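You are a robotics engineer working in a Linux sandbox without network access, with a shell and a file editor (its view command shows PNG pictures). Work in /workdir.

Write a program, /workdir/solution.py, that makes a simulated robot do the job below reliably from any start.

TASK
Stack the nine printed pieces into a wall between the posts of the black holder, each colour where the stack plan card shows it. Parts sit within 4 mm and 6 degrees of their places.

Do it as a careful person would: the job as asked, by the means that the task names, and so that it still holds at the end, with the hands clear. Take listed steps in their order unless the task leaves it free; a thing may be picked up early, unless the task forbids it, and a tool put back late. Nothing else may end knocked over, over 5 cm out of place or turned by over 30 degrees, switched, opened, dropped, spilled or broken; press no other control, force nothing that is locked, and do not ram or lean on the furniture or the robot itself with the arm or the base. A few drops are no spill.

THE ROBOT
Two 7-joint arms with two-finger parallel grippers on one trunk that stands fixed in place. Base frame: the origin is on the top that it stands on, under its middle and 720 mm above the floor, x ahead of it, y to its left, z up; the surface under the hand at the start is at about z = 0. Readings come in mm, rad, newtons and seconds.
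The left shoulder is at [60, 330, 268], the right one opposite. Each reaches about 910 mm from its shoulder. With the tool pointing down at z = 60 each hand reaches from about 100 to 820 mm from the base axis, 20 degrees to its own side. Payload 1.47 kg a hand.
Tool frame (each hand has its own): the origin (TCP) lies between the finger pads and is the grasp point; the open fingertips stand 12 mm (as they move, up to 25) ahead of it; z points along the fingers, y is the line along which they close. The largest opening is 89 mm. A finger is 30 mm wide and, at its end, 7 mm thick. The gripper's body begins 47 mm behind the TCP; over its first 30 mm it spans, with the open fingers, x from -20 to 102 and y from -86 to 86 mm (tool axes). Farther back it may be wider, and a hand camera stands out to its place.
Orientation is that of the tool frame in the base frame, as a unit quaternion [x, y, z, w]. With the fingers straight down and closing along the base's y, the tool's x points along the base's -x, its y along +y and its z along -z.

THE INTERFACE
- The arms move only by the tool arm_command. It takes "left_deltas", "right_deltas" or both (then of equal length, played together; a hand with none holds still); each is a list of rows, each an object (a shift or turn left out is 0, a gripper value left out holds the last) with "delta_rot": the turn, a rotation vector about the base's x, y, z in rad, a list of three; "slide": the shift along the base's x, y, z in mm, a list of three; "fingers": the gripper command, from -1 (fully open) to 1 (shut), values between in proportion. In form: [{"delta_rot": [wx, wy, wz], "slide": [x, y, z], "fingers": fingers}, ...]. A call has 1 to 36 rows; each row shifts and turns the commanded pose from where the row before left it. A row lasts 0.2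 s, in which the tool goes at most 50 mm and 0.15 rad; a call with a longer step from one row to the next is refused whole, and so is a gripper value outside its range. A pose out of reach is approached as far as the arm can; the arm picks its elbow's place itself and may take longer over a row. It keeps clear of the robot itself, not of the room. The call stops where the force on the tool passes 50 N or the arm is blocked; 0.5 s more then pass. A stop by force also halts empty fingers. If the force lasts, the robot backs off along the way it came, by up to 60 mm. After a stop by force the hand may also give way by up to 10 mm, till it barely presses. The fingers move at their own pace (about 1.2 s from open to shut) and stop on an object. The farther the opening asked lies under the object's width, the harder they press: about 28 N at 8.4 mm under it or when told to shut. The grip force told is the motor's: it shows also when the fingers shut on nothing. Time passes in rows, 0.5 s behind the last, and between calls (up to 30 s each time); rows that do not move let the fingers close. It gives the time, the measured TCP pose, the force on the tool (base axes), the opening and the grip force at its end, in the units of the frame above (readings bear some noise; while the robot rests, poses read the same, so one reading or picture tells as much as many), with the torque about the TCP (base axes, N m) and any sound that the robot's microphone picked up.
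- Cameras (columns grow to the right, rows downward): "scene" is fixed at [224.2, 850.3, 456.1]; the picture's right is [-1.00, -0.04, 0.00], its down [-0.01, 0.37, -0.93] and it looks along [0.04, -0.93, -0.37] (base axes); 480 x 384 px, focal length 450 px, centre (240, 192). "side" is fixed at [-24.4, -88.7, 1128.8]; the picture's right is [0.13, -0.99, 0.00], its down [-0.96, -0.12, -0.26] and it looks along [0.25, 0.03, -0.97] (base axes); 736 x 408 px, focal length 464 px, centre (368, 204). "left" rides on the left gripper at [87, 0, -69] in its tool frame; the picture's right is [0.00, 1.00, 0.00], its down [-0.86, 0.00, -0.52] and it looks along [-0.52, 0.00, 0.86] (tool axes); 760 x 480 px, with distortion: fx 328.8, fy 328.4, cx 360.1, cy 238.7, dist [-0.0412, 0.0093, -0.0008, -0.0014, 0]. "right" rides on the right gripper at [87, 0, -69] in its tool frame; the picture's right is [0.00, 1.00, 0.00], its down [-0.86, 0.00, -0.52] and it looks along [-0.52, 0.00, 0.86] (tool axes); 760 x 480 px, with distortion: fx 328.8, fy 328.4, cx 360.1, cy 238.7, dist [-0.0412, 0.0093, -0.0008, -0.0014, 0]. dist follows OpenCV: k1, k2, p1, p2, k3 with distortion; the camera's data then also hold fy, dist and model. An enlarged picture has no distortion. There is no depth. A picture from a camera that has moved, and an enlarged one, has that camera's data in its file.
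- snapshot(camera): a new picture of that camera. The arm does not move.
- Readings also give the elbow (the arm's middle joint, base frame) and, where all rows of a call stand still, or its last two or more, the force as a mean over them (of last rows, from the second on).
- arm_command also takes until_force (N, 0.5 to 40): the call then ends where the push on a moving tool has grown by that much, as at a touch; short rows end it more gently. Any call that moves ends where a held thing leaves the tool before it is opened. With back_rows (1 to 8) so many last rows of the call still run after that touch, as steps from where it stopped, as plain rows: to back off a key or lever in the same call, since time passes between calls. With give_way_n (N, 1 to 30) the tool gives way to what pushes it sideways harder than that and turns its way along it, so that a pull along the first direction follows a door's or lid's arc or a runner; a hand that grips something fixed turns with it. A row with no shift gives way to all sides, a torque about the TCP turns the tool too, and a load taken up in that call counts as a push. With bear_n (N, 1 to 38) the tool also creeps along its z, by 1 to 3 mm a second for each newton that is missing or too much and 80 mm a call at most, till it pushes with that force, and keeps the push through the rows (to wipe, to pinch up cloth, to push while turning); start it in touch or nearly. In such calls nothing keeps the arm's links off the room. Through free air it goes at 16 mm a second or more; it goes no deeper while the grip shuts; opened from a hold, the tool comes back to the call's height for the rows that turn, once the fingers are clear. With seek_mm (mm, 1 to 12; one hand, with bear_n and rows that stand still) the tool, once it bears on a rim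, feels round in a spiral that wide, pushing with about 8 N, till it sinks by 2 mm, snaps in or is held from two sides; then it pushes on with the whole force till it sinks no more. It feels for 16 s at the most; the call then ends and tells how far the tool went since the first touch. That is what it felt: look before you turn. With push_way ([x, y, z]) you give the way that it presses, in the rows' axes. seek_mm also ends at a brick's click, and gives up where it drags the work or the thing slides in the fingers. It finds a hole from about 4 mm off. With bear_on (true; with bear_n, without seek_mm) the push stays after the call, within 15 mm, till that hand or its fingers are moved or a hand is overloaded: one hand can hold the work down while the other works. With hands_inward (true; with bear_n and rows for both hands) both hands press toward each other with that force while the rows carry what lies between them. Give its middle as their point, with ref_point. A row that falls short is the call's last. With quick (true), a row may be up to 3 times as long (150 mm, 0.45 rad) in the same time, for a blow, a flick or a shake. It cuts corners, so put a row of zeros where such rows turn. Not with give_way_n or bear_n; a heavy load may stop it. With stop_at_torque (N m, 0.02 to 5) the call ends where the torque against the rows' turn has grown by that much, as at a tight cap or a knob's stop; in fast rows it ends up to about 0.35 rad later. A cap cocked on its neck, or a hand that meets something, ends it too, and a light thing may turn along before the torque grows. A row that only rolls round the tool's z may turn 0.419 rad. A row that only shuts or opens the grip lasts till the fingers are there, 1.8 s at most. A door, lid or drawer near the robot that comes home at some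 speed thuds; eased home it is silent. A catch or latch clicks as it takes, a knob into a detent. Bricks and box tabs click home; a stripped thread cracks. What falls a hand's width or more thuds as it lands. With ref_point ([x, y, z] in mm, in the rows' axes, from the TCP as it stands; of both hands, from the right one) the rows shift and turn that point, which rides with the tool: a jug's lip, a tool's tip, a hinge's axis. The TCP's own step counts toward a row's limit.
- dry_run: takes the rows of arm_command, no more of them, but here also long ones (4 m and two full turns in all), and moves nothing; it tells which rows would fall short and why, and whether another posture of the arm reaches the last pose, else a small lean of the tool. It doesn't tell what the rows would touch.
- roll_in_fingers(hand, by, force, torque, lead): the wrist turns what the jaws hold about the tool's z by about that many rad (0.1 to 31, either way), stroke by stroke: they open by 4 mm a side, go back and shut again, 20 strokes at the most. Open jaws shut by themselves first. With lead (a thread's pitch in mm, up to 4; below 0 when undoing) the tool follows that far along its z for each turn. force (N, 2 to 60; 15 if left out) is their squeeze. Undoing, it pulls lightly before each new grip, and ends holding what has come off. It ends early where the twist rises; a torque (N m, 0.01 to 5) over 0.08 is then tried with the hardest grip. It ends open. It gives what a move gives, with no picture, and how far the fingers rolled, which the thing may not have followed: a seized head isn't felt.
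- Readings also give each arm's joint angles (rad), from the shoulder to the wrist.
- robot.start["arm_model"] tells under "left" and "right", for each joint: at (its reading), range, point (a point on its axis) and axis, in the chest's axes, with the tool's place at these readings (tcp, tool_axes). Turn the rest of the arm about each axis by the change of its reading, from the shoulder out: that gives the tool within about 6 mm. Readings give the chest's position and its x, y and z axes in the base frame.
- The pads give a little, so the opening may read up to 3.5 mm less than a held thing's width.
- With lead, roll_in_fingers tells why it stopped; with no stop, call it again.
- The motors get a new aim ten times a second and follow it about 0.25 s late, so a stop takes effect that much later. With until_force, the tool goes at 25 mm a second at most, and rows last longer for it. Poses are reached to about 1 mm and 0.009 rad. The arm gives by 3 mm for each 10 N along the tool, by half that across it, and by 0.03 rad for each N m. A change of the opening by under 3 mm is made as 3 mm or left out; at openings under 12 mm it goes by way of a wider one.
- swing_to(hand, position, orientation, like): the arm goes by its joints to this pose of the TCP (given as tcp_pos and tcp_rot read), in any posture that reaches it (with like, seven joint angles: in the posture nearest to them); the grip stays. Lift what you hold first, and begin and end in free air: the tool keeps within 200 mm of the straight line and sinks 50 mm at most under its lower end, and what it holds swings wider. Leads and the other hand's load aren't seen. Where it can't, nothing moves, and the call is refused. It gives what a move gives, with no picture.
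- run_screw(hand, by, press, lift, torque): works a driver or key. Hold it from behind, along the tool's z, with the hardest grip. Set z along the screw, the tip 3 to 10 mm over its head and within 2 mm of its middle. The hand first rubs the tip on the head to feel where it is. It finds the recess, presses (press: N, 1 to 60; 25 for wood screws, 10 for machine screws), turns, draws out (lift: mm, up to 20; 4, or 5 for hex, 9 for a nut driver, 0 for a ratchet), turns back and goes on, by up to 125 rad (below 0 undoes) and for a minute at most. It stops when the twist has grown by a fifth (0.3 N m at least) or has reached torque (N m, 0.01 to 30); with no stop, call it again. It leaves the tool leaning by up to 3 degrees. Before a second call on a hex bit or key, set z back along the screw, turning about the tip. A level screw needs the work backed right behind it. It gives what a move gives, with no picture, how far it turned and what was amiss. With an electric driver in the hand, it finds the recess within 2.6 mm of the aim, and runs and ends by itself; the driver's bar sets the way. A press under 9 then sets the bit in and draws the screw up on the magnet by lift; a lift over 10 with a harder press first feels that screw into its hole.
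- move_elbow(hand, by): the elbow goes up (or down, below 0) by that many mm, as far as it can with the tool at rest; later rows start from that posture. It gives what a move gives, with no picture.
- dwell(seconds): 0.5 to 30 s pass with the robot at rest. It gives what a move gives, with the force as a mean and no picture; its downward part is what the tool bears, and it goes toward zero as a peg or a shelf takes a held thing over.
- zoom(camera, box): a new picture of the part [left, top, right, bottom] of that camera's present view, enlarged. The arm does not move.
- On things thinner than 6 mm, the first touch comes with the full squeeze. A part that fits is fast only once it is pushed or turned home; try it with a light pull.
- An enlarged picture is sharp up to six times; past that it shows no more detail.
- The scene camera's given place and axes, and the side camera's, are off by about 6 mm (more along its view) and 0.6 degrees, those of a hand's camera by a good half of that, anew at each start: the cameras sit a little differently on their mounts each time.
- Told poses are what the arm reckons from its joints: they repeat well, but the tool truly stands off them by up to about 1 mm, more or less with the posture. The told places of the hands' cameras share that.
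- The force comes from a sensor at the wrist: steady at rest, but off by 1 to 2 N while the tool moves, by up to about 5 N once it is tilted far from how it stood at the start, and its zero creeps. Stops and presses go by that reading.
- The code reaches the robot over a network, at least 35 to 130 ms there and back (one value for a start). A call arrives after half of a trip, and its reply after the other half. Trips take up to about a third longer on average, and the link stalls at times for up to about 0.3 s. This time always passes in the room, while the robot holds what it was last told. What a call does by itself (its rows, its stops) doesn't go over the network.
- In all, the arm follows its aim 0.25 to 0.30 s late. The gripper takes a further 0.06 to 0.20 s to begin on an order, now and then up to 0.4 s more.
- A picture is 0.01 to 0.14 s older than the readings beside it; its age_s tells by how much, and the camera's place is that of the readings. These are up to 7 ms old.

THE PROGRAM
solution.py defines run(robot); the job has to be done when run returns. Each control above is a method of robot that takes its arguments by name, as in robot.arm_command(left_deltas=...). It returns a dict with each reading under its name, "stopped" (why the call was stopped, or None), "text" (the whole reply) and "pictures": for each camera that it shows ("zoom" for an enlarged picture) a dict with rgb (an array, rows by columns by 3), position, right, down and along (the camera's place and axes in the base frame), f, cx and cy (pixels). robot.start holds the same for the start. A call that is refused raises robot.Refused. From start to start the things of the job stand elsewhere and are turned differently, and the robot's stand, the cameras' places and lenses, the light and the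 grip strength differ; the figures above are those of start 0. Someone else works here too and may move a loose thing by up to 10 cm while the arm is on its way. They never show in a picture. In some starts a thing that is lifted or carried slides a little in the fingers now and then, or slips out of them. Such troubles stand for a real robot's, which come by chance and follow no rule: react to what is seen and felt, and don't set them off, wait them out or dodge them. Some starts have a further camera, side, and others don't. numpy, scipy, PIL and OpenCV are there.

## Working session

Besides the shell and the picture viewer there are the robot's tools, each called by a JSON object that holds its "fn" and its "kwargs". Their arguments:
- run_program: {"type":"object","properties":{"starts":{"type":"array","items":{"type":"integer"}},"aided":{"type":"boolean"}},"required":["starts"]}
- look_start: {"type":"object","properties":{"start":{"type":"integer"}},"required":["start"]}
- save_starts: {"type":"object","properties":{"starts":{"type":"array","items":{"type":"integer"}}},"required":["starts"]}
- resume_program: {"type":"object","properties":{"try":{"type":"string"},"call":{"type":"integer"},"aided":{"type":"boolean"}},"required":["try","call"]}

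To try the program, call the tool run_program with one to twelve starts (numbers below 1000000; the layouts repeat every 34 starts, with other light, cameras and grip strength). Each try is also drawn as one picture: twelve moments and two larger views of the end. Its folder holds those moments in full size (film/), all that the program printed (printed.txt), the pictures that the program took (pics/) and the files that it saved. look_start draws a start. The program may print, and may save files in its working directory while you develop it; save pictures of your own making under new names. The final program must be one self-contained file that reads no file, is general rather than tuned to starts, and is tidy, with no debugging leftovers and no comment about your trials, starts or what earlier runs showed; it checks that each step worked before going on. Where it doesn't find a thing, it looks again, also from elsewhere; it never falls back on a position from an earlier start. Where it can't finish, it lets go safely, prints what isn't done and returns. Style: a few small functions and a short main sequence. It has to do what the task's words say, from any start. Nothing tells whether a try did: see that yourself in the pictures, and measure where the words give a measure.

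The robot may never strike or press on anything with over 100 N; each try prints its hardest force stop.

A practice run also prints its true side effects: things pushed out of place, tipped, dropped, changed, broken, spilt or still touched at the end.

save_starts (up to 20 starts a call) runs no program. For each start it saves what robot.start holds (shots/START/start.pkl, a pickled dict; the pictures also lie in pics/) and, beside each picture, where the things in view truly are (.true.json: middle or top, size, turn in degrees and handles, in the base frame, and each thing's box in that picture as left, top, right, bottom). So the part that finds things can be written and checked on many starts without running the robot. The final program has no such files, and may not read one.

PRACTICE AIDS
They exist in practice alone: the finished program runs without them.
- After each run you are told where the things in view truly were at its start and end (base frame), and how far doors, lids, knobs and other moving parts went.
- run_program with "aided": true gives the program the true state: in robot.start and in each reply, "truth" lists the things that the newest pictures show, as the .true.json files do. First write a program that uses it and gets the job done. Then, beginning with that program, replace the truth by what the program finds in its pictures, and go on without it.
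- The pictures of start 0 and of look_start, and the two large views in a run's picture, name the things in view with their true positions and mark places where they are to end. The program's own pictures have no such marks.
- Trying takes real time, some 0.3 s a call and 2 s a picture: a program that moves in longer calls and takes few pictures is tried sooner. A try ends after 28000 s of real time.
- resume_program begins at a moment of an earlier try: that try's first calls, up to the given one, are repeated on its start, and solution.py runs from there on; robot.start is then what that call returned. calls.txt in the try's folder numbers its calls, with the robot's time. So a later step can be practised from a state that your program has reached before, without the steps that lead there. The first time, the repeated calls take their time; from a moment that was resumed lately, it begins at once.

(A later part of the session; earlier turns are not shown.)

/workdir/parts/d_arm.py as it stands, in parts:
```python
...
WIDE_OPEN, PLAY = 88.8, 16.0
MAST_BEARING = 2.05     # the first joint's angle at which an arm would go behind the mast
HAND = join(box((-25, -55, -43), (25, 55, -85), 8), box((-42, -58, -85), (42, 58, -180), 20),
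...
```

```bash
cd /workdir/dev; sed -i 's/^MAST_BEARING = 2.05/MAST_BEARING = 1.8 /' ../parts/d_arm.py; (python t2.py 0 0 13 25 26 27 0 1 2 & python t2.py 0 0 28 32 5 6 11 12 14; wait)
```

```text
13 41/48s 21  te:l55l13L+5 or:l20L+7 re:r27R-8 pi:l34l27L+6 wh:r34L+6 gr:l29L+5 ye:l27L+7 pu:r13l41L+7 bl:l41L+6 
    left [-1.6 -0.4  0.   2.1  0.   1.4  0. ] [ 49.5 688.9 326.1] {}
    left [ 1.7 -0.3 -0.   2.3 -0.6  1.1 -1. ] [108.5 -76.2 286.6] {}
    left [-1.6 -0.4  0.   2.1  0.   1.4  0. ] [ 49.5 688.9 326.1] {}
    left [ 1.7 -0.8  0.   2.8 -1.   0.8  0.2] [111.3 -32.2 291.5] {}
28 43/64s 21  te:l55l13L+6 or:r20R+6 re:l13l27L+7 pi:r48r27R-7 wh:r34R+6 gr:l29L+7 ye:r27R+6 pu:r41R-7 bl:l41L+6 
    left [-1.6 -0.4  0.   2.1  0.   1.4  0. ] [ 49.5 688.9 326.2] {}
    left [ 1.7 -0.3 -0.   2.2 -0.6  1.1 -0.8] [110.2 -94.6 297.3] {}
25 40/56s 20  te:l55r13R+6 or:r20R+6 re:r27R+6 pi:r48r27R-7 wh:r34R+6 gr:l29L-7 ye:l27L+6 pu:r41R-6 bl:l41L+7 
    left [-1.6 -0.4  0.   2.1  0.   1.4  0. ] [ 49.4 688.9 325.9] {}
    left [ 1.7 -0.2 -0.   2.3 -0.5  1.  -0.8] [ 93.7 -91.8 234.9] {}
    left [0.9 0.5 0.  1.1 0.1 1.7 1. ] [ 412.7 -106.5  285.2] {}
    left [-1.6 -0.4  0.   2.1  0.   1.4  0. ] [ 49.4 688.9 325.9] {}
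    right [ 1.1  0.2  0.   2.1 -0.3  1.3  2.8] [287.2 -36.8 118.6] {}
    right [-1.6 -0.4  0.   2.1  0.   1.4  0. ] [  49.4 -688.8  326. ] {}
    right [ 1.1  0.2  0.   2.1 -0.3  1.3  2.8] [287.2 -36.8 118.6] {}
    right [-1.6 -0.4  0.   2.1  0.   1.4  0. ] [  49.4 -688.8  326. ] {}
    right [ 1.1  0.2  0.   2.1 -0.3  1.3  2.8] [287.2 -36.8 118.6] {}
    right [-1.6 -0.4  0.   2.1  0.   1.4  0. ] [  49.4 -688.8  326. ] {}
    right [ 1.1  0.2  0.   2.1 -0.3  1.3  2.8] [287.2 -36.8 118.6] {}
    right [-1.6 -0.4  0.   2.1  0.   1.4  0. ] [  49.4 -688.8  326. ] {}
    right [ 1.1  0.2  0.   2.1 -0.3  1.3  2.8] [287.2 -36.8 118.6] {}
    right [-1.6 -0.4  0.   2.1  0.   1.4  0. ] [  49.4 -688.8  326. ] {}
32 25/57s 7  te:l55l13L-5 or:l13l13l48R+5 !!the left arm has no free way !!the right arm has no free way !!the right arm has no free way !!the right arm has no free way !!the right arm has no free way !!the right arm has no free way FAIL [ 105. -173.]
    left [-1.6 -0.4  0.   2.1  0.   1.4  0. ] [ 49.5 688.8 326.1] {}
    left [ 1.6 -0.5  0.   2.6 -0.6  0.8 -0.7] [114.5 -62.1 241.2] {}
    left [-1.6 -0.4  0.   2.1  0.   1.4  0. ] [ 49.5 688.8 326.1] {}
    left [ 1.6 -0.5  0.   2.5 -0.7  0.8 -0.3] [121.5 -85.  276.8] {}
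26 44/63s 22  te:l55l13L-8 or:r48R+5 re:l13l27L-8 pi:r34r27R-7 wh:r34R+6 gr:r29R+6 ye:r27R+6 pu:r41R-7 bl:l13l41L+6 
    left [-1.6 -0.4  0.   2.1  0.   1.4  0. ] [ 49.4 688.9 326.2] {}
    left [ 1.7 -0.3 -0.   2.3 -0.5  1.1 -0.9] [117.5 -81.8 292.7] {}
5 42/55s 21  te:l55l13L+7 or:r20R+7 re:r13r27R+6 pi:r48r27R+6 wh:r34R+7 gr:l29L+6 ye:r27R+6 pu:r41R+7 bl:l34L+7 
    left [-1.6 -0.4  0.   2.1  0.   1.4  0. ] [ 49.5 688.9 326.2] {}
    left [ 1.6 -0.6  0.   2.6 -0.9  0.8 -0. ] [126.5 -62.1 283.1] {}
27 47/60s 22  te:l55l13R+7 or:l13l20L+7 re:r13l27L+7 pi:r48r27R+6 wh:r34R+6 gr:l29L-8 ye:l27L+6 pu:r41R+7 bl:l41L+6 
    left [-1.6 -0.4  0.   2.1  0.   1.4  0. ] [ 49.4 688.8 326. ] {}
    left [ 1.7 -0.6  0.   2.6 -0.6  1.  -0.7] [112.1 -44.7 287.4] {}
6 40/58s 21  te:l55l13L+6 or:r48R+7 re:r13r27R+6 pi:r48r27R-7 wh:r34R+6 gr:l29L+6 ye:l27L+7 pu:r41R+6 bl:l41L+7 
    left [-1.6 -0.4  0.   2.1  0.   1.4  0. ] [ 49.6 688.9 326.2] {}
    left [0.9 0.7 0.  1.  0.1 1.7 0.7] [ 408.4 -140.2  262.1] {}
0 38/55s 21  te:l55r13L+5 or:l48R+6 re:r13l27L-8 pi:r48r27R+4 wh:r34R+6 gr:l29L+5 ye:r27R+6 pu:r41R-8 bl:l41L+6 
    left [ 1.6 -0.5  0.   2.6 -0.7  0.7 -0.6] [120.7 -62.3 234.9] {}
    left [-1.6 -0.4  0.   2.1  0.   1.4  0. ] [ 49.4 689.1 326.1] {}
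12 45/62s 22  te:l55l13L+6 or:l13l48R-7 !!the left arm has no free way re:l13l27L+7 pi:r48r27R-7 wh:r48R+7 gr:l29L+6 ye:l27L+7 pu:r41R+7 bl:l41L+6 
1 41/48s 21  te:l55l13L+7 or:l20L-9 re:r13r27R+7 pi:r48r27R+6 wh:r34R+7 gr:l29L+6 ye:l27L+6 pu:r41R+6 bl:l41L+6 
2 40/49s 21  te:l55l13L+5 or:l13l20L-8 re:l29L+6 pi:r48r27R+6 wh:r34R+5 gr:l29L+6 ye:r27R+7 pu:r41R+6 bl:l41L+5 
```

```bash
cd /workdir && ls && cat build.sh && wc -l parts/* && ls dev
```

```text
__pycache__
build.sh
dev
parts
pics
runs
shots
solution.py
start0
#!/bin/bash
# build.sh [dev]
cd /workdir; cat parts/[a-z]_*.py > solution.py; [ "$1" = dev ] && cat dev/debug.py >> solution.py; python -m py_compile solution.py; wc -l solution.py
  154 parts/a_geometry.py
   67 parts/b_shapes.py
  297 parts/c_vision.py
  169 parts/d_arm.py
  427 parts/e_job.py
  341 parts/f_main.py
 1455 total
base.py
carve.py
col.py
debug.py
ed.py
fails.py
g1.py
g2.py
g3.py
g4.py
kin0.py
layouts.pkl
lib.py
m.png
mont.py
mw.py
parts_v1
parts_v2
show.py
show2.py
show3.py
side_0.png
side_12.png
side_18.png
side_24.png
side_30.png
side_6.png
side_rest.png
t.py
t1.py
t10.py
t11.py
t12.py
t13.py
t14.py
t15.py
t16.py
t17.py
t18.py
t19.py
t2.py
t20.py
t21.py
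t22.py
t23.py
t3.py
t4.py
t5.py
t6.py
t7.py
t8.py
t8b.py
t9.py
tr.sh
```

```bash
cd /workdir && cat parts/a_*.py parts/b_*.py
```

```text
"""Builds the wall of nine pieces that the stack plan card shows.

The card, the holder and the pieces are found by fitting their shapes to the hand cameras'
pictures. Each piece is stood up on the table, gripped anew by its two faces and lowered
into the wall by touch. Lengths are in mm. The frames of the card, the holder and the pieces
have x to the right, y away from the viewer and z up, as seen from the front.
"""
from collections import namedtuple
from contextlib import suppress
from dataclasses import dataclass, replace
from functools import partial
from itertools import dropwhile, product
from operator import attrgetter, itemgetter

import cv2
import numpy as np
from scipy.ndimage import gaussian_filter1d, maximum_filter1d
from scipy.sparse.csgraph import dijkstra
from scipy.spatial import ConvexHull, Delaunay
from scipy.spatial.transform import Rotation
from scipy.special import softmax


class Trouble(Exception):
    """A step did not work out."""


class Refusal(Trouble):
    """The robot refused a call."""


# ---------------------------------------------------------------- poses and solids
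# A pose is a 4 x 4 matrix. A solid is a box with rounded edges, kept as a 5 x 4 array:
# its pose, then its three half sizes and its radius. Leading axes hold many of either.

def frame(position=(0, 0, 0), rotation=np.eye(3)):
    position, rotation = np.asarray(position), np.asarray(rotation)
    pose = np.zeros(np.broadcast_shapes(position.shape[:-1], rotation.shape[:-2]) + (4, 4))
    pose[..., :3, :3], pose[..., :3, 3], pose[..., 3, 3] = rotation, position, 1
    return pose


def shift(x=0, y=0, z=0):
    return frame(np.stack(np.broadcast_arrays(x, y, z), -1))


def turn(axis, degrees):
    vectors = np.outer(np.radians(degrees), np.eye(3)["xyz".index(axis)])
    return frame(rotation=Rotation.from_rotvec(vectors).as_matrix().reshape(np.shape(degrees) + (3, 3)))


def inverse(pose):
    back = pose[..., :3, :3].swapaxes(-1, -2)
    return frame(-(back @ pose[..., :3, 3:])[..., 0], back)


def apply(pose, points):
    return points @ pose[..., :3, :3].swapaxes(-1, -2) + pose[..., None, :3, 3]


def difference(start, goal):
    """The shift and the rotation vector, in base axes, that lead from start to goal."""
    rotation = goal[..., :3, :3] @ start[..., :3, :3].swapaxes(-1, -2)
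    return np.concatenate([goal[..., :3, 3] - start[..., :3, 3], Rotation.from_matrix(rotation).as_rotvec()], -1)


def nudged(pose, step):
    return frame(pose[..., :3, 3] + step[..., :3], Rotation.from_rotvec(step[..., 3:]).as_matrix() @ pose[..., :3, :3])


def is_near(first, second, distance, degrees):
    gap = difference(first, second)
    return length(gap[:3]) < distance and length(gap[3:]) < np.radians(degrees)


def length(vectors):
    return np.linalg.norm(vectors, axis=-1)


def unit(vectors):
    return vectors / np.maximum(length(vectors), 1e-9)[..., None]


def grid(*axes):
    return np.stack(np.meshgrid(*axes, indexing="ij"), -1).reshape(-1, len(axes)).astype(float)


def box(low, high, radius=0.0):
    low, high = np.array(low, float), np.array(high, float)
    return np.vstack([frame((low + high) / 2), [*abs(high - low) / 2, radius]])[None]


def balls(start, end, radius, count):
    return join(*[box(centre - radius, centre + radius, radius) for centre in np.linspace(start, end, count)])


def join(*groups):
    return np.concatenate(groups or [np.zeros((0, 5, 4))], -3)


def placed(pose, solids):
    poses = pose[..., None, :, :] @ solids[..., :4, :]
    return np.concatenate([poses, np.broadcast_to(solids[..., 4:, :], poses[..., :1, :].shape)], -2)


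def grown(solids, by):
    solids = solids.copy()
    solids[..., 4, :] = np.maximum(solids[..., 4, :] + by, 0)
    return solids


def corners(solids):
    return apply(solids[:, :4], grid(*[(-1, 1)] * 3) * solids[:, None, 4, :3])


def is_inside(points, solids):
    local = apply(inverse(solids[:, :4]), points.reshape(-1, 3))
    return (abs(local) < solids[:, None, 4, :3]).all(2).any(0).reshape(points.shape[:-1])


def ray_length(origin, rays, solids):
    """How far each unit ray runs before it meets a solid."""
    local = inverse(solids[:, :4])
    start, way = apply(local, origin[None]), rays @ solids[:, :3, :3] + 1e-12
    half = solids[:, None, 4, :3] * np.sign(way)
    enter, leave = ((-half - start) / way).max(-1), ((half - start) / way).min(-1)
    return np.where((enter < leave) & (enter > 0), enter, np.inf).min(0, initial=np.inf)


def separation(solids, half):
    """A lower bound of the distance from each solid to the box with these half sizes at the origin."""
    centre, sides, radius = solids[:, :3, 3], solids[:, :3, :3], solids[:, 4, 3]
    own = sides.swapaxes(1, 2)
    axes = unit(np.concatenate([(centre - np.clip(centre, -half, half))[:, None], own, 0 * own + np.eye(3)]
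                               + [np.cross(own, axis) for axis in np.eye(3)], 1))
    spread = (abs(axes @ sides) * (solids[:, 4, :3] - radius[:, None])[:, None]).sum(2)
    return (abs(axes @ centre[..., None])[..., 0] - abs(axes) @ half - spread).max(1) - radius


def clearance(groups, obstacles, enough=20.0):
    """The least gap between each group of solids and the obstacles, counted up to enough."""
    least = np.full(len(groups), enough)
    solids = groups.reshape(-1, 5, 4)
    centres = solids[:, :3, 3].copy()
    bounds = length(solids[:, 4, :3] - solids[:, 4, 3:]) + solids[:, 4, 3] + enough
    for local, (*half, radius) in zip(inverse(obstacles[:, :4]), obstacles[:, 4]):
        core = np.array(half) - radius
        outside = np.maximum(abs(apply(local, centres)) - core, 0)
        near = np.flatnonzero(np.einsum("ij,ij->i", outside, outside) < (bounds + radius) ** 2)
        near = near[least[near // groups.shape[1]] > 0]
        if len(near):
            np.minimum.at(least, near // groups.shape[1], separation(placed(local, solids[near]), core) - radius)
    return least


# ---------------------------------------------------------------- the things of the job

PITCH, CUBE, COLUMNS, ROWS = 28.0, 27.2, 9, 4
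PLATE = 8.0
HOLDER = join(box((-152.3, -38, 0), (152.3, 38, PLATE), 2), *[part for side in (-1, 1) for part in (
    box((side * 126.4, -18.4, PLATE), (side * 138.4, 18.4, 116)),
    box((side * 130, -18.4, 116), (side * 138.4, 18.4, 123.4)),
    box((-126.4, side * 14.4, PLATE), (126.4, side * 18.4, 14)))])
CARD_FACE, CARD_CELL, CARD_MARGIN = turn("x", -30), 38.0, 80.0
CARD = join(placed(CARD_FACE, box((-210, 0, 0), (210, 4, 305))), box((-205, 60, 0), (205, 195, 100)))
# The wall behind the card and the room for what hangs on it, in the card's frame.
BACK_WALL = join(box((-2000, 195, -100), (2000, 400, 1500)), box((-2000, 135, 470), (2000, 400, 1500)))
TABLE = box((-2000, -2000, -200), (2000, 2000, 0))
MAST = join(box((-47, -47, -40), (47, 47, 85), 30), box((-120, -30, 55), (75, 30, 108), 8),
            placed(shift(z=100) @ turn("y", -16), box((-20, -17, 0), (20, 17, 800), 12)),
            box((-330, -130, 640), (-90, 130, 950), 20))
# Hue in degrees from and to, and the least saturation, once the table's colour is WOOD.
HUES = {"pink": (320, 358, 0.3), "red": (355, 372, 0.68), "orange": (12, 29, 0.72), "yellow": (29, 62, 0.62),
        "green": (80, 146, 0.4), "teal": (148, 196, 0.35), "blue": (200, 246, 0.35), "purple": (250, 320, 0.3)}
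COLOURS = [*HUES, "white"]
LABELS = COLOURS + ["black", "wood"]
WOOD = np.array([172.0, 130.0, 91.0])


@dataclass(eq=False)
class Thing:
    colour: str
    shape: np.ndarray
    pose: np.ndarray = None
    slot: np.ndarray = None     # a piece's place in the holder's frame
    found: bool = False         # whether the pose is borne out by the last look
    seated: bool = False

    @property
    def solids(self):
        return join() if self.pose is None else placed(self.pose, self.shape)


def piece_from_plan(colour, plan):
    rows, columns = np.nonzero(plan == colour)
    cells = np.c_[(columns - (COLUMNS - 1) / 2) * PITCH, 0 * rows, PLATE + CUBE / 2 + rows * PITCH]
    middle = cells.mean(0)
    cubes = [box(cell - CUBE / 2, cell + CUBE / 2, 1.1) for cell in cells - middle]
    return Thing(colour, join(*cubes), slot=frame(middle))


def symmetries(shape):
    """The turns that bring a piece's outline onto itself."""
    cells = shape[:, :3, 3]
    turns = [turn("y", quarter) @ turn("z", half) for quarter in (0, 90, 180, 270) for half in (0, 180)]
    return np.array([t for t in turns if length(apply(t, cells)[:, None] - cells).min(1).max() < 1])


def rests(shape):
    """The poses in which a piece rests on the table, each with the lean (rad) that would tip it."""
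    found = [(shift(z=CUBE / 2) @ turn("x", side), 1.0) for side in (-90, 90)]
    profile = corners(shape).reshape(-1, 3)[:, ::2]
    hull = profile[ConvexHull(profile).vertices]
    for first, second in zip(hull, np.roll(hull, -1, 0)):
        along = unit(second - first)
        height = first @ (along[1], -along[0])
        lean = np.arctan2(min(-first @ along, second @ along), height)
        if lean > 0.1:
            found.append((shift(z=height) @ turn("y", np.degrees(np.arctan2(along[1], along[0]))), lean))
    return found
```

```bash
cd /workdir && cat parts/c_*.py
```

```text
# ---------------------------------------------------------------- seeing

# Each edge of a box: the normals of the two faces that meet there, and its direction.
BOX_EDGES = np.array([np.roll(np.diag([*signs, 1]), axis, 1) for signs in product((-1, 1), repeat=2) for axis in range(3)])
OUTLINE, CREASE, GROOVE = range(3)
FAINTEST_EDGE, GRAZING = 0.008, 0.3
# How far (mm, rad) a fit may move each kind of unknown.
ON_TABLE = np.diag([8, 8, 0.05, 5e-4, 5e-4, 0.2])
ANYHOW = np.diag([8, 8, 8, 0.2, 0.2, 0.2])
FIXED = np.zeros((6, 6))
IN_FINGERS = (4, 1.5, 4, 0.006, 0.01, 0.006)
SLIPPED = (4, 1.5, 4, 0.006, 0.08, 0.006)
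IN_WALL = (0.5, 0.1, 0.03, 0.001, 0.003, 0.003)
ARM_ERROR = np.array([0.4, 0.4, 0.4, 7e-4, 7e-4, 7e-4])
MOUNT_ERROR = (3, 3, 3, 0.006, 0.006, 0.006)
# How well pictures bear out a thing's edges (up to 1), how many edge points they show, and whether they prove every part.
Support = namedtuple("Support", "share count whole pose", defaults=(0, 0, False, None))


def freedom(pose, spreads):
    """Spreads along and about a pose's own axes, as a matrix in base axes."""
    return np.kron(np.eye(2), pose[:3, :3]) * spreads


def table_colour(rgb):
    hue, saturation, value = cv2.split(cv2.cvtColor(rgb.astype(np.float32), cv2.COLOR_RGB2HSV))
    wood = (hue > 8) & (hue < 45) & (saturation > 0.3) & (saturation < 0.75) & (value > 80)
    return np.median(rgb[wood], 0) if wood.any() else WOOD


def label_pixels(rgb):
    hue, saturation, value = cv2.split(cv2.cvtColor(rgb, cv2.COLOR_RGB2HSV))
    labels = np.full(hue.shape, LABELS.index("wood"), np.uint8)
    labels[saturation < 0.3] = LABELS.index("white")
    labels[value < 62] = LABELS.index("black")
    woody = (abs(hue - 30) < 7) & (saturation < 0.76)
    for index, (low, high, least) in enumerate(HUES.values()):
        vivid = (saturation > least) & (saturation * value > (30 if low < 70 or low > 300 else 14)) & ~woody
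        labels[vivid & ((hue - low) % 360 < high - low)] = index
    return labels


class View:
    """A picture without distortion or colour cast, and the solids that may hide things in it."""

    def __init__(self, picture, wood, blockers, mount=np.eye(4)):
        self.lens = np.array([[picture["f"], 0, picture["cx"] - 0.5],
                              [0, picture.get("fy", picture["f"]), picture["cy"] - 0.5], [0, 0, 1]])
        rgb = cv2.undistort(picture["rgb"], self.lens, np.array(picture.get("dist", np.zeros(5)), float))
        self.rgb = cv2.GaussianBlur((rgb * (WOOD / wood)).astype(np.float32), (0, 0), 0.7)
        self.labels = label_pixels(self.rgb)
        self.size = np.array(self.labels.shape[::-1])
        axes = Rotation.from_matrix(np.c_[picture["right"], picture["down"], picture["along"]])
        self.told = self.pose = frame(picture["position"], axes.as_matrix()) @ mount
        self.blockers = blockers

    @property
    def eye(self):
        return self.pose[:3, 3]

    def project(self, points):
        seen = (points - self.eye) @ (self.pose[:3, :3] @ self.lens.T)
        return np.where(seen[..., 2:] > 10, seen[..., :2] / np.maximum(seen[..., 2:], 10), -1e3)

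    def shows(self, pixels):
        return ((pixels > 2) & (pixels < self.size - 3)).all(-1)

    def overlooks(self, points):
        """Whether the camera is near and high enough to measure things at these points."""
        return length(points - self.eye) < min(650, np.sqrt(1300 * max(self.eye[2], 60)))

    def rays(self, pixels):
        return unit(np.c_[pixels, np.ones(len(pixels))] @ (self.pose[:3, :3] @ np.linalg.inv(self.lens)).T)

    def sees(self, points, others=join()):
        free = ray_length(self.eye, unit(points - self.eye), join(self.blockers, others))
        return self.shows(self.project(points)) & (free > length(points - self.eye) - 3)

    def hidden(self, others=join()):
        """The mask of the pixels that blockers or other solids cover."""
        columns, rows = self.size // 6
        rays = self.rays((grid(range(rows), range(columns))[:, ::-1] + 0.5) * self.size / (columns, rows))
        covered = np.isfinite(ray_length(self.eye, rays, join(self.blockers, others))).reshape(rows, columns)
        return cv2.resize(covered.astype(np.float32), tuple(self.size)) > 0.5

    def sample(self, image, points):
        """The image's values where the points appear, 0 outside of it."""
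        pixels = np.clip(np.rint(self.project(points)), -1, self.size).astype(int)
        return np.pad(image, (0, 1))[pixels[..., 1], pixels[..., 0]]


def edges(solids, eye, least_slant):
    """Points on the edges of some solids that show from eye, their normals across the view and their kinds."""
    core = solids[:, 4, :3] - solids[:, 4, 3:]
    which, edge = grid(range(len(solids)), range(len(BOX_EDGES))).astype(int).T
    counts = np.ceil((core[which] * abs(BOX_EDGES[edge, 2])).sum(1) / 2.5).astype(int)
    spots = np.concatenate([(2 * np.arange(count) + 1) / count - 1 for count in counts])[:, None]
    which, edge = np.repeat(which, counts), BOX_EDGES[np.repeat(edge, counts)]
    axes, radius = solids[which, :3, :3].swapaxes(1, 2), solids[which, 4, 3:]
    points = solids[which, :3, 3] + (((edge[:, 0] + edge[:, 1] + spots * edge[:, 2]) * core[which])[:, None] @ axes)[:, 0]
    faces, along = edge[:, :2] @ axes, (edge @ axes)[:, 2]
    covered = is_inside(points[:, None] + 3 * faces - faces[:, ::-1], solids)
    slant = ((faces * (eye - points)[:, None]).sum(2) - radius) / length(eye - points)[:, None]
    facing = (slant > 0) & ~covered
    normals = unit(np.cross(points - eye, along))
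    normals *= np.where((normals * faces.sum(1)).sum(1) < 0, -1, 1)[:, None]
    kinds = np.select([covered.any(1), facing.all(1)], [GROOVE, CREASE], OUTLINE)
    groove = (faces * np.where(covered, 1.35, 0.1)[..., None]).sum(1)
    outmost = faces[np.arange(len(faces)), (faces * normals[:, None]).sum(2).argmax(1)]
    points = points + radius * np.choose(kinds[:, None], [outmost, faces.mean(1), groove])
    shown = (facing & (slant > least_slant)).any(1)
    shown &= ray_length(eye, unit(points - eye), grown(solids, -0.8)) > length(points - eye) - 2
    shown &= (kinds == OUTLINE) | ~(facing & (slant < 0.08)).any(1)
    points, normals, kinds = points[shown], normals[shown], kinds[shown]
    backed = np.isfinite(ray_length(eye, unit(points + 2 * normals - eye), grown(solids, 0.5)))
    return points, normals, np.where(backed & (kinds == OUTLINE), CREASE, kinds)


def edge_offsets(view, thing, others, reach, least_slant=0.0):
    """The visible edge points and normals, how far along each normal the picture has that edge
    (NaN where it has none within reach), and how exactly that can be told."""
    points, normals, kinds = edges(thing.solids, view.eye, least_slant)
    seen = view.sees(points, others) & view.sees(points - 2 * normals, others)
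    if thing.colour == "black":     # its foot merges with its shadow
        seen &= (kinds == OUTLINE) & (points[:, 2] > PLATE / 2)
    else:
        seen &= (kinds == OUTLINE) | view.sees(points + 2 * normals, others)
    points, normals, kinds = points[seen], normals[seen], kinds[seen, None]
    pixel = (points - view.eye) @ view.pose[:3, 2] / view.lens[0, 0]
    if not seen.any():
        return points, normals, pixel, pixel
    span = int(min(reach / pixel.min(), 60)) + 7
    steps = np.arange(-span, span + 0.1, 0.5)
    spans = np.outer(pixel, steps)
    where = view.project(points[:, None] + spans[..., None] * normals[:, None]).astype(np.float32)
    own = cv2.remap(view.labels, where, None, cv2.INTER_NEAREST, borderMode=cv2.BORDER_REPLICATE) == LABELS.index(thing.colour)
    colours = cv2.remap(view.rgb, where, None, cv2.INTER_LINEAR, borderMode=cv2.BORDER_REPLICATE)
    step = length(gaussian_filter1d(colours, 1, axis=1, order=1))
    valley = 4 * gaussian_filter1d(length(colours), 2, order=2, truncate=6).clip(0)
    strength = np.where(kinds == GROOVE, valley, step)
    contrast = strength / (gaussian_filter1d(length(colours), 4) + 60) / FAINTEST_EDGE
    ending = -gaussian_filter1d(1.0 * own, 3, order=1) * (kinds == OUTLINE)
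    peaks = (strength == maximum_filter1d(strength, 7)) & (contrast > 1) & (abs(spans) < np.maximum(reach, 2.5 * pixel)[:, None])
    scores = np.where(peaks, -1 / np.maximum(contrast, 1) + 6 * ending - 0.5 * abs(spans) / reach, -np.inf)
    weights = strength ** 3 * (abs(steps - steps[scores.argmax(1), None]) <= 2) + 1e-9
    offsets = (weights * spans).sum(1) / weights.sum(1)
    return points, normals, np.where(peaks.any(1), offsets, np.nan), np.where(kinds[:, 0] == OUTLINE, 0.15, 0.4) + 0.5 * pixel


def support(views, thing, others):
    matches, parts, own = [], [], []
    for view in views:
        points, normals, offsets, noise = edge_offsets(view, thing, others, 1.5, GRAZING)
        inner = np.array(LABELS)[view.sample(view.labels, points - 3 * normals)]
        own.extend((inner == thing.colour) | (inner == "wood") & (thing.colour == "white"))     # white takes on its tint
        matches.extend(np.nan_to_num(1 / (1 + (offsets / noise / 2) ** 4)))
        parts.extend(length(points[:, None] - thing.solids[:, :3, 3]).argmin(1))
    weakest = np.bincount(parts, np.subtract(matches, 0.5), len(thing.shape)).min()
    share = min(sum(matches), 6 * sum(own)) / max(len(own), 1) + 0.04 * min(weakest, 0)
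    return Support(share, len(own), weakest > 1.5, thing.pose)


def lever(points, normals, pose):
    return np.c_[normals, np.cross(points - pose[:3, 3], normals)]


def adjust(views, freedoms, others=join(), reaches=(8, 5, 3, 1.5, 1.5), arm_error=0.0, mount_error=0.0):
    """Moves things and cameras, as far as each is free to, till the outlines lie on the edges seen.
    Returns the correction that the views' camera mount needs."""
    things = list(freedoms)
    starts = [item.pose for item in things + views]
    unknown = np.zeros((len(starts) + 1, 6))
    for reach in reaches:
        system, pull = np.eye(unknown.size), -unknown.ravel()
        for (i, thing), (j, view) in product(enumerate(things), enumerate(views, len(things))):
            cover = join(others, *[other.solids for other in things if other is not thing])
            found = edge_offsets(view, thing, cover, reach)
            points, normals, offsets, noise = (part[np.isfinite(found[2])] for part in found)
            slopes = np.zeros((len(points),) + unknown.shape)
            slopes[:, i] = lever(points, normals, thing.pose) @ freedoms[thing]
            slopes[:, j] = -lever(points, normals, view.pose) @ freedom(view.pose, arm_error)
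            slopes[:, -1] = -lever(points, normals, view.pose) @ freedom(view.pose, mount_error)
            slopes = slopes.reshape(len(points), unknown.size)
            weights = 1 / noise ** 2 / (1 + (offsets / np.maximum(noise, 0.5 * reach - 0.5)) ** 2) ** 2
            system += slopes.T * weights @ slopes
            pull += slopes.T * weights @ offsets
        unknown += np.linalg.solve(system, pull).reshape(-1, 6)
        mount = nudged(np.eye(4), unknown[-1] * mount_error)
        for item, start, step in zip(things + views, starts, unknown):
            item.pose = (nudged(start, freedoms[item] @ step) if item in freedoms
                         else start @ mount @ nudged(np.eye(4), step * arm_error))
    return mount


def best_fit(views, thing, guesses, free, others):
    """Fits a thing from one guessed pose after another, the likeliest first, and returns the best support."""
    best = Support()
    for pose in guesses:
        trial = replace(thing, pose=pose)
        adjust(views, {trial: free}, others)
        fit = support(views, trial, others)
        if fit.count > 30 and fit.share + 0.1 * fit.whole > best.share + 0.1 * best.whole + 0.03:
            best = fit
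        if best.share > 0.93 and best.whole:
            break
    return best


def agreement(evidence, poses):
    """How well each pose suits the evidence: triples of a view, votes for its pixels and model points."""
    return sum(view.sample(votes, apply(poses, points)).mean(-1) for view, votes, points in evidence)


def best_placing(evidence, places, step, rest=np.eye(4)):
    """The pose on the table that suits the evidence best, sought from a grid of x, y and heading."""
    def poses(rows):
        return shift(rows[:, 0], rows[:, 1]) @ turn("z", rows[:, 2]) @ rest

    for scale in (0.5, 0.25, 0.12, 0.06, 0):
        scores = np.concatenate([agreement(evidence, poses(places[i:i + 4000])) for i in range(0, len(places), 4000)])
        best = places[np.argsort(-scores)[:6]]
        places = (best[:, None] + grid(*[(-1, 0, 1)] * 3) * step * scale).reshape(-1, 3)
    return poses(best)[0], scores.max()


def find_pattern(views, pattern, step, others=join()):
    """The pose on the table at which the views show the pattern's colours at its points, or None."""
    evidence, coverage = [], []
    for view in views:
        free = 1 - view.hidden(others).astype(np.int8)
        for names, points in pattern:
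            evidence.append((view, (2 * np.isin(LABELS, names).astype(np.int8) - 1)[view.labels] * free, points))
            coverage.append((view, free, points))
    places = grid(np.arange(100, 800, step[0]), np.arange(-600, 601, step[1]), np.arange(-180, 1, step[2]))
    pose, score = best_placing(evidence, places, step)
    return pose if score > max(0.6 * len(pattern), 0.5 * agreement(coverage, pose)) else None


def card_cells():
    across, up = (np.arange(COLUMNS) - (COLUMNS - 1) / 2) * CARD_CELL, CARD_MARGIN + (np.arange(ROWS) + 0.5) * CARD_CELL
    return grid(up, [0], across)[:, ::-1]


def find_card(views):
    paper = np.r_[grid(range(-180, 181, 60), [0], (18, 60, 248)), grid((-198, 198), [0], range(40, 300, 50))]
    drawn = np.r_[grid(range(-180, 181, 90), [0], [75]), grid((-178, 178), [0], (110, 160, 210))]
    pattern = [(list(HUES), card_cells()), (["white"], paper), (["black"], drawn)]
    return find_pattern(views, [(names, apply(CARD_FACE, points)) for names, points in pattern], (20, 20, 7.5))


def find_holder(views, card):
    body = np.r_[grid((-146, -90, -40, 40, 90, 146), (-34, -24, 24, 34), [PLATE]), grid((-132, 132), (-14, 14), (40, 75, 110))]
    around = np.r_[grid(range(-140, 141, 56), (-60, -48, 48, 60), [0]), grid((-174, -162, 162, 174), (-30, 30), [0])]
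    return find_pattern(views, [(["black"], body), (["wood"], around)], (20, 20, 7.5), card.solids)


def read_plan(views, card):
    """The colour of each cell on the card, bottom row first; None unless each colour has four."""
    spots = apply(card.pose @ CARD_FACE, (card_cells()[:, None] + grid((-8, 0, 8), [0], (-8, 0, 8))).reshape(-1, 3))
    votes = sum(np.eye(len(LABELS))[view.sample(view.labels, spots)] * view.sees(spots)[:, None] for view in views)
    votes = votes.reshape(ROWS, COLUMNS, -1, len(LABELS)).sum(2)[..., :len(COLOURS)]
    plan = np.array(COLOURS)[votes.argmax(2)]
    return plan if votes.max(2).min() >= 5 and all((plan == colour).sum() == 4 for colour in COLOURS) else None


def blobs(view, mask):
    """Where on the table the largest piece-sized patches of a mask lie."""
    _, _, stats, middles = cv2.connectedComponentsWithStats(
        cv2.morphologyEx(mask.astype(np.uint8), cv2.MORPH_CLOSE, np.ones((5, 5))))
    rays = view.rays(middles[1:])
    distance = (CUBE / 2 - view.eye[2]) / np.minimum(rays[:, 2], -1e-3)
    area = stats[1:, cv2.CC_STAT_AREA] * (distance / view.lens[0, 0]) ** 2 * (rays @ view.pose[:3, 2]) ** 3
    spots = view.eye + rays * distance[:, None]
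    likely = np.flatnonzero((area > 1200) & (area < 16000) & view.overlooks(spots))
    return spots[likely[np.argsort(abs(area[likely] - 4000))[:3]]]


def find_piece(view, piece, others):
    """The best fit of a piece that rests on the table to a view."""
    mask = view.labels == LABELS.index(piece.colour)
    if not len(blobs(view, mask)):
        return Support()
    free = ~view.hidden(others)
    votes = (mask.astype(np.int8) - (view.labels == LABELS.index("wood"))) * free
    evidence = [(view, votes, corners(grown(piece.shape, -3)).reshape(-1, 3))]
    guesses = []
    for middle in blobs(view, mask & free):
        placings = []
        for rest, _ in rests(piece.shape):
            spot = middle + (view.eye - middle) * (rest[2, 3] - middle[2]) / (view.eye[2] - middle[2])
            places = grid(range(-16, 17, 8), range(-16, 17, 8), range(0, 360, 15)) + (*spot[:2], 0)
            placings.append(best_placing(evidence, places, (8, 8, 15), rest))
        placings.sort(key=itemgetter(1), reverse=True)
        guesses += [pose for pose, score in placings if score > max(0.3, placings[0][1] - 0.2)]
    return best_fit([view], piece, guesses, ON_TABLE, others)
```

```bash
cd /workdir && cat parts/d_*.py
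```

```text
# ---------------------------------------------------------------- the arms

WIDE_OPEN, PLAY = 88.8, 16.0
MAST_BEARING = 1.8      # the first joint's angle at which an arm would go behind the mast
HAND = join(box((-25, -55, -43), (25, 55, -85), 8), box((-42, -58, -85), (42, 58, -180), 20),
            box((-61, -21, -79), (-30, 21, -129), 4), box((69, -19, -61), (117, 19, -111), 12),
            box((36, -10, -88), (85, 10, -132), 8))


def fingertip(opening):
    """How far the fingertips stand ahead of the TCP."""
    return np.sqrt(55.0 ** 2 - (opening / 2 - 9) ** 2) - 30


def fingers(shut, opened):
    """The room that the fingers take up between two openings, in the tool frame."""
    inner, outer, tip = shut / 2, opened / 2, fingertip(shut)
    one = join(box((-15.5, inner, tip), (15.5, outer + 7, tip - 14)),
               box((-16, inner, tip - 12), (16, outer + 14, tip - 40)),
               box((-16, inner + 2, tip - 36), (16, outer + 26, tip - 72), 5),
               box((-8, outer + 20, tip - 52), (8, min(86, outer + 50), -95), 5))
    return join(one, placed(turn("z", 180), one))


def link_solids(side):
    """Balls that cover each link of the arm as it stands with all joints at zero."""
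    chains = {1: [((0, 80, 0), (0, 75, 117), 50, 3), ((0, 0, 112), (0, 0, 172), 50, 2)],
              2: [((0, 0, 227), (52, 30, 293), 50, 2)],
              3: [((52, -55, 293), (-25, -50, 387), 48, 3), ((-25, 0, 372), (-25, 0, 477), 46, 3)],
              4: [((-25, -35, 532), (-25, -42, 635), 44, 3)],
              5: [((-25, 20, 635), (-95, 0, 622), 48, 2), ((-60, 10, 645), (-101, 0, 675), 46, 2)]}
    flip = np.array([1, -side, 1])
    return {link: join(*[balls(start * flip, end * flip, *size) for start, end, *size in rows])
            for link, rows in chains.items()}


class Arm:
    """One arm's kinematics, shape, controls and camera. Both arms share the newest readings."""

    def __init__(self, robot, name, readings):
        self.robot, self.name, self.readings = robot, name, readings
        self.side = 1 if name == "left" else -1
        model, chest = robot.start["arm_model"][name], np.array(robot.start["chest position"])
        self.at, (self.low, self.high) = np.array(model["at"]), np.array(model["range"]).T
        self.points, self.axes = model["point"] + chest, unit(np.array(model["axis"]))
        self.tool_at = frame(model["tcp"] + chest, Rotation.from_matrix(np.transpose(model["tool_axes"])).as_matrix())
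        self.shoulder, self.high[0] = self.points[0], MAST_BEARING
        upright = inverse(self.links(np.zeros((1, 7)))[0]) @ frame(self.shoulder)
        self.shapes = {link: placed(upright[link], solids) for link, solids in link_solids(self.side).items()}
        self.column = placed(shift(*self.shoulder[:2]), join(
            box((-52, -52, -60), (52, 52, 325), 52), box((-110, -25, 0), (0, 25, 65)),
            *[placed(turn("z", angle), box((-64, -27, 0), (64, 27, 12))) for angle in (0, 45, 90, 135)]))
        self.woods = [table_colour(robot.start["pictures"][name]["rgb"])]
        self.mount = np.eye(4)              # how the camera sits off its told pose
        self.offset = np.zeros(3)           # what makes this arm's told positions agree with the other's
        self.first_view = View(robot.start["pictures"][name], WOOD, join())
        self.camera = inverse(self.pose) @ self.first_view.pose
        self.home, self.aim = self.posture, self.pose
        self.load = self.hold = None        # the piece in the fingers and its pose in the tool frame

    @property
    def pose(self):
        rotation = Rotation.from_quat(self.readings[self.name + "_tcp_rot"]).as_matrix()
        return frame(self.readings[self.name + "_tcp_pos"] + self.offset, rotation)

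    @property
    def posture(self):
        return np.array(self.readings[self.name + "_joint angles"])

    @property
    def opening(self):
        return self.readings[self.name + "_gripper_width"]

    def links(self, postures):
        turns = Rotation.from_rotvec(((postures - self.at)[..., None] * self.axes).reshape(-1, 3))
        turns = turns.as_matrix().reshape(-1, 7, 3, 3)
        links = frame(self.points - (turns @ self.points[..., None])[..., 0], turns)
        for joint in range(1, 7):
            links[:, joint] = links[:, joint - 1] @ links[:, joint]
        return links

    def tools(self, postures):
        return self.links(postures)[:, 6] @ self.tool_at

    def plain_postures(self, goals):
        """Postures with the elbow up that face the goals."""
        wrist = (goals @ shift(z=-247))[:, :3, 3] - self.shoulder
        postures = np.tile([0, 0, 0, 2, 0, 1.15, 0], (len(goals), 1))
        postures[:, 0] = np.arctan2(wrist[:, 1], wrist[:, 0]) * self.axes[0, 2]
        rest = inverse(self.tools(postures)) @ goals
        roll = np.arctan2(rest[:, 1, 0] - rest[:, 0, 1], rest[:, 0, 0] + rest[:, 1, 1])
        postures[:, 6] = roll * (self.axes[6] @ self.tool_at[:3, 2])
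        return postures

    def solve(self, goals, near=None):
        """Postures that reach the goals, and how strained each is (infinite if out of reach)."""
        postures = self.plain_postures(goals) if near is None else near + np.zeros((len(goals), 7))
        for _ in range(10 if near is None else 5):
            links = self.links(postures)
            tools = links[:, 6] @ self.tool_at
            axes = (links[..., :3, :3] @ self.axes[..., None])[..., 0]
            levers = tools[:, None, :3, 3] - apply(links, self.points[:, None])[:, :, 0]
            slopes = np.concatenate([np.cross(axes, levers) / 300, axes], 2)
            square = slopes.swapaxes(1, 2) @ slopes + 1e-3 * np.eye(6)
            error = difference(tools, goals) / (300, 300, 300, 1, 1, 1)
            step = (slopes @ np.linalg.solve(square, error[..., None]))[..., 0]
            postures += step / np.maximum(1, abs(step).max(1, keepdims=True) / 0.5)
        if near is None:
            postures[:, 6] = (postures[:, 6] + np.pi) % (2 * np.pi) - np.pi
        room = np.minimum(postures - self.low, self.high - postures).min(1)
        room = np.minimum(room, np.sqrt(np.linalg.eigvalsh(square)[:, 0]) - 0.04)
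        return postures, np.where((length(error) < 2e-3) & (room > 0.08), 0.15 / np.maximum(room, 0.08), np.inf)

    def solids(self, posture):
        links = self.links(posture[None])[0]
        hand = placed(links[6] @ self.tool_at, join(HAND, fingers(self.opening + 9, self.opening)))
        return join(self.column, hand, *[placed(links[link], shape) for link, shape in self.shapes.items()])

    def clearance(self, postures, carried, obstacles):
        """The least gap to the obstacles and to itself; carried are the fingers and their load."""
        links = self.links(postures)
        parts = {link: placed(links[:, link], shape) for link, shape in self.shapes.items()}
        hand = join(*[placed(links[:, 6] @ self.tool_at, solids) for solids in (HAND, carried)])
        outer = join(hand, parts[5], parts[4])
        return np.min([clearance(join(outer, parts[3], parts[2], parts[1]), obstacles),
                       clearance(outer, self.column, 28) - 8,
                       clearance(placed(inverse(links[:, 1]), outer), self.shapes[1]),
                       clearance(placed(inverse(links[:, 3]), hand), self.shapes[3])], 0)

    def call(self, control, **arguments):
        try:
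            reply = getattr(self.robot, control)(**arguments)
        except self.robot.Refused as refusal:
            raise Refusal(f"{control} was refused: {refusal}") from refusal
        self.readings.update(reply)
        if self.load:
            self.load.pose = self.pose @ self.hold
            if self.opening < CUBE - 6:
                self.load.pose, self.load.found = shift(*self.load.pose[:2, 3]) @ rests(self.load.shape)[0][0], False
                self.load, self.aim = None, self.pose
                raise Trouble("a piece slipped out of the fingers")
        return reply

    def slide(self, goal, pace=30.0, **options):
        """Moves the tool straight to the goal at pace mm a row; tells why if it was stopped.
        Each move makes up for half of what the last one missed its aim by."""
        way = difference(nudged(self.aim, difference(self.aim, self.pose) / 2), goal)
        count = int(min(36, max(length(way[:3]) / pace, length(way[3:]) / 0.12) + 1))
        row = {"slide": (way[:3] / count).tolist(), "delta_rot": (way[3:] / count).tolist()}
        stopped = self.call("arm_command", **{self.name + "_deltas": [row] * count}, **options)["stopped"]
        self.aim = self.pose if stopped else goal
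        return stopped

    def swing(self, posture):
        """Moves the joints straight to a posture; tells why if it was stopped."""
        tools = self.tools(np.linspace(self.posture, posture, int(abs(posture - self.posture).max() / 0.3) + 2))
        try:
            stopped = self.call("swing_to", hand=self.name, like=posture.tolist(), position=(tools[-1, :3, 3] - self.offset).tolist(),
                                orientation=Rotation.from_matrix(tools[-1, :3, :3]).as_quat().tolist())["stopped"]
        except Refusal:
            return next(filter(None, map(self.slide, tools[1:])), None)
        self.aim = self.pose if stopped else tools[-1]
        return stopped

    def set_opening(self, opening):
        if abs(opening - self.opening) > 3:
            self.call("arm_command", **{self.name + "_deltas": [{"fingers": 1 - 2 * min(opening / WIDE_OPEN, 1)}]})
```

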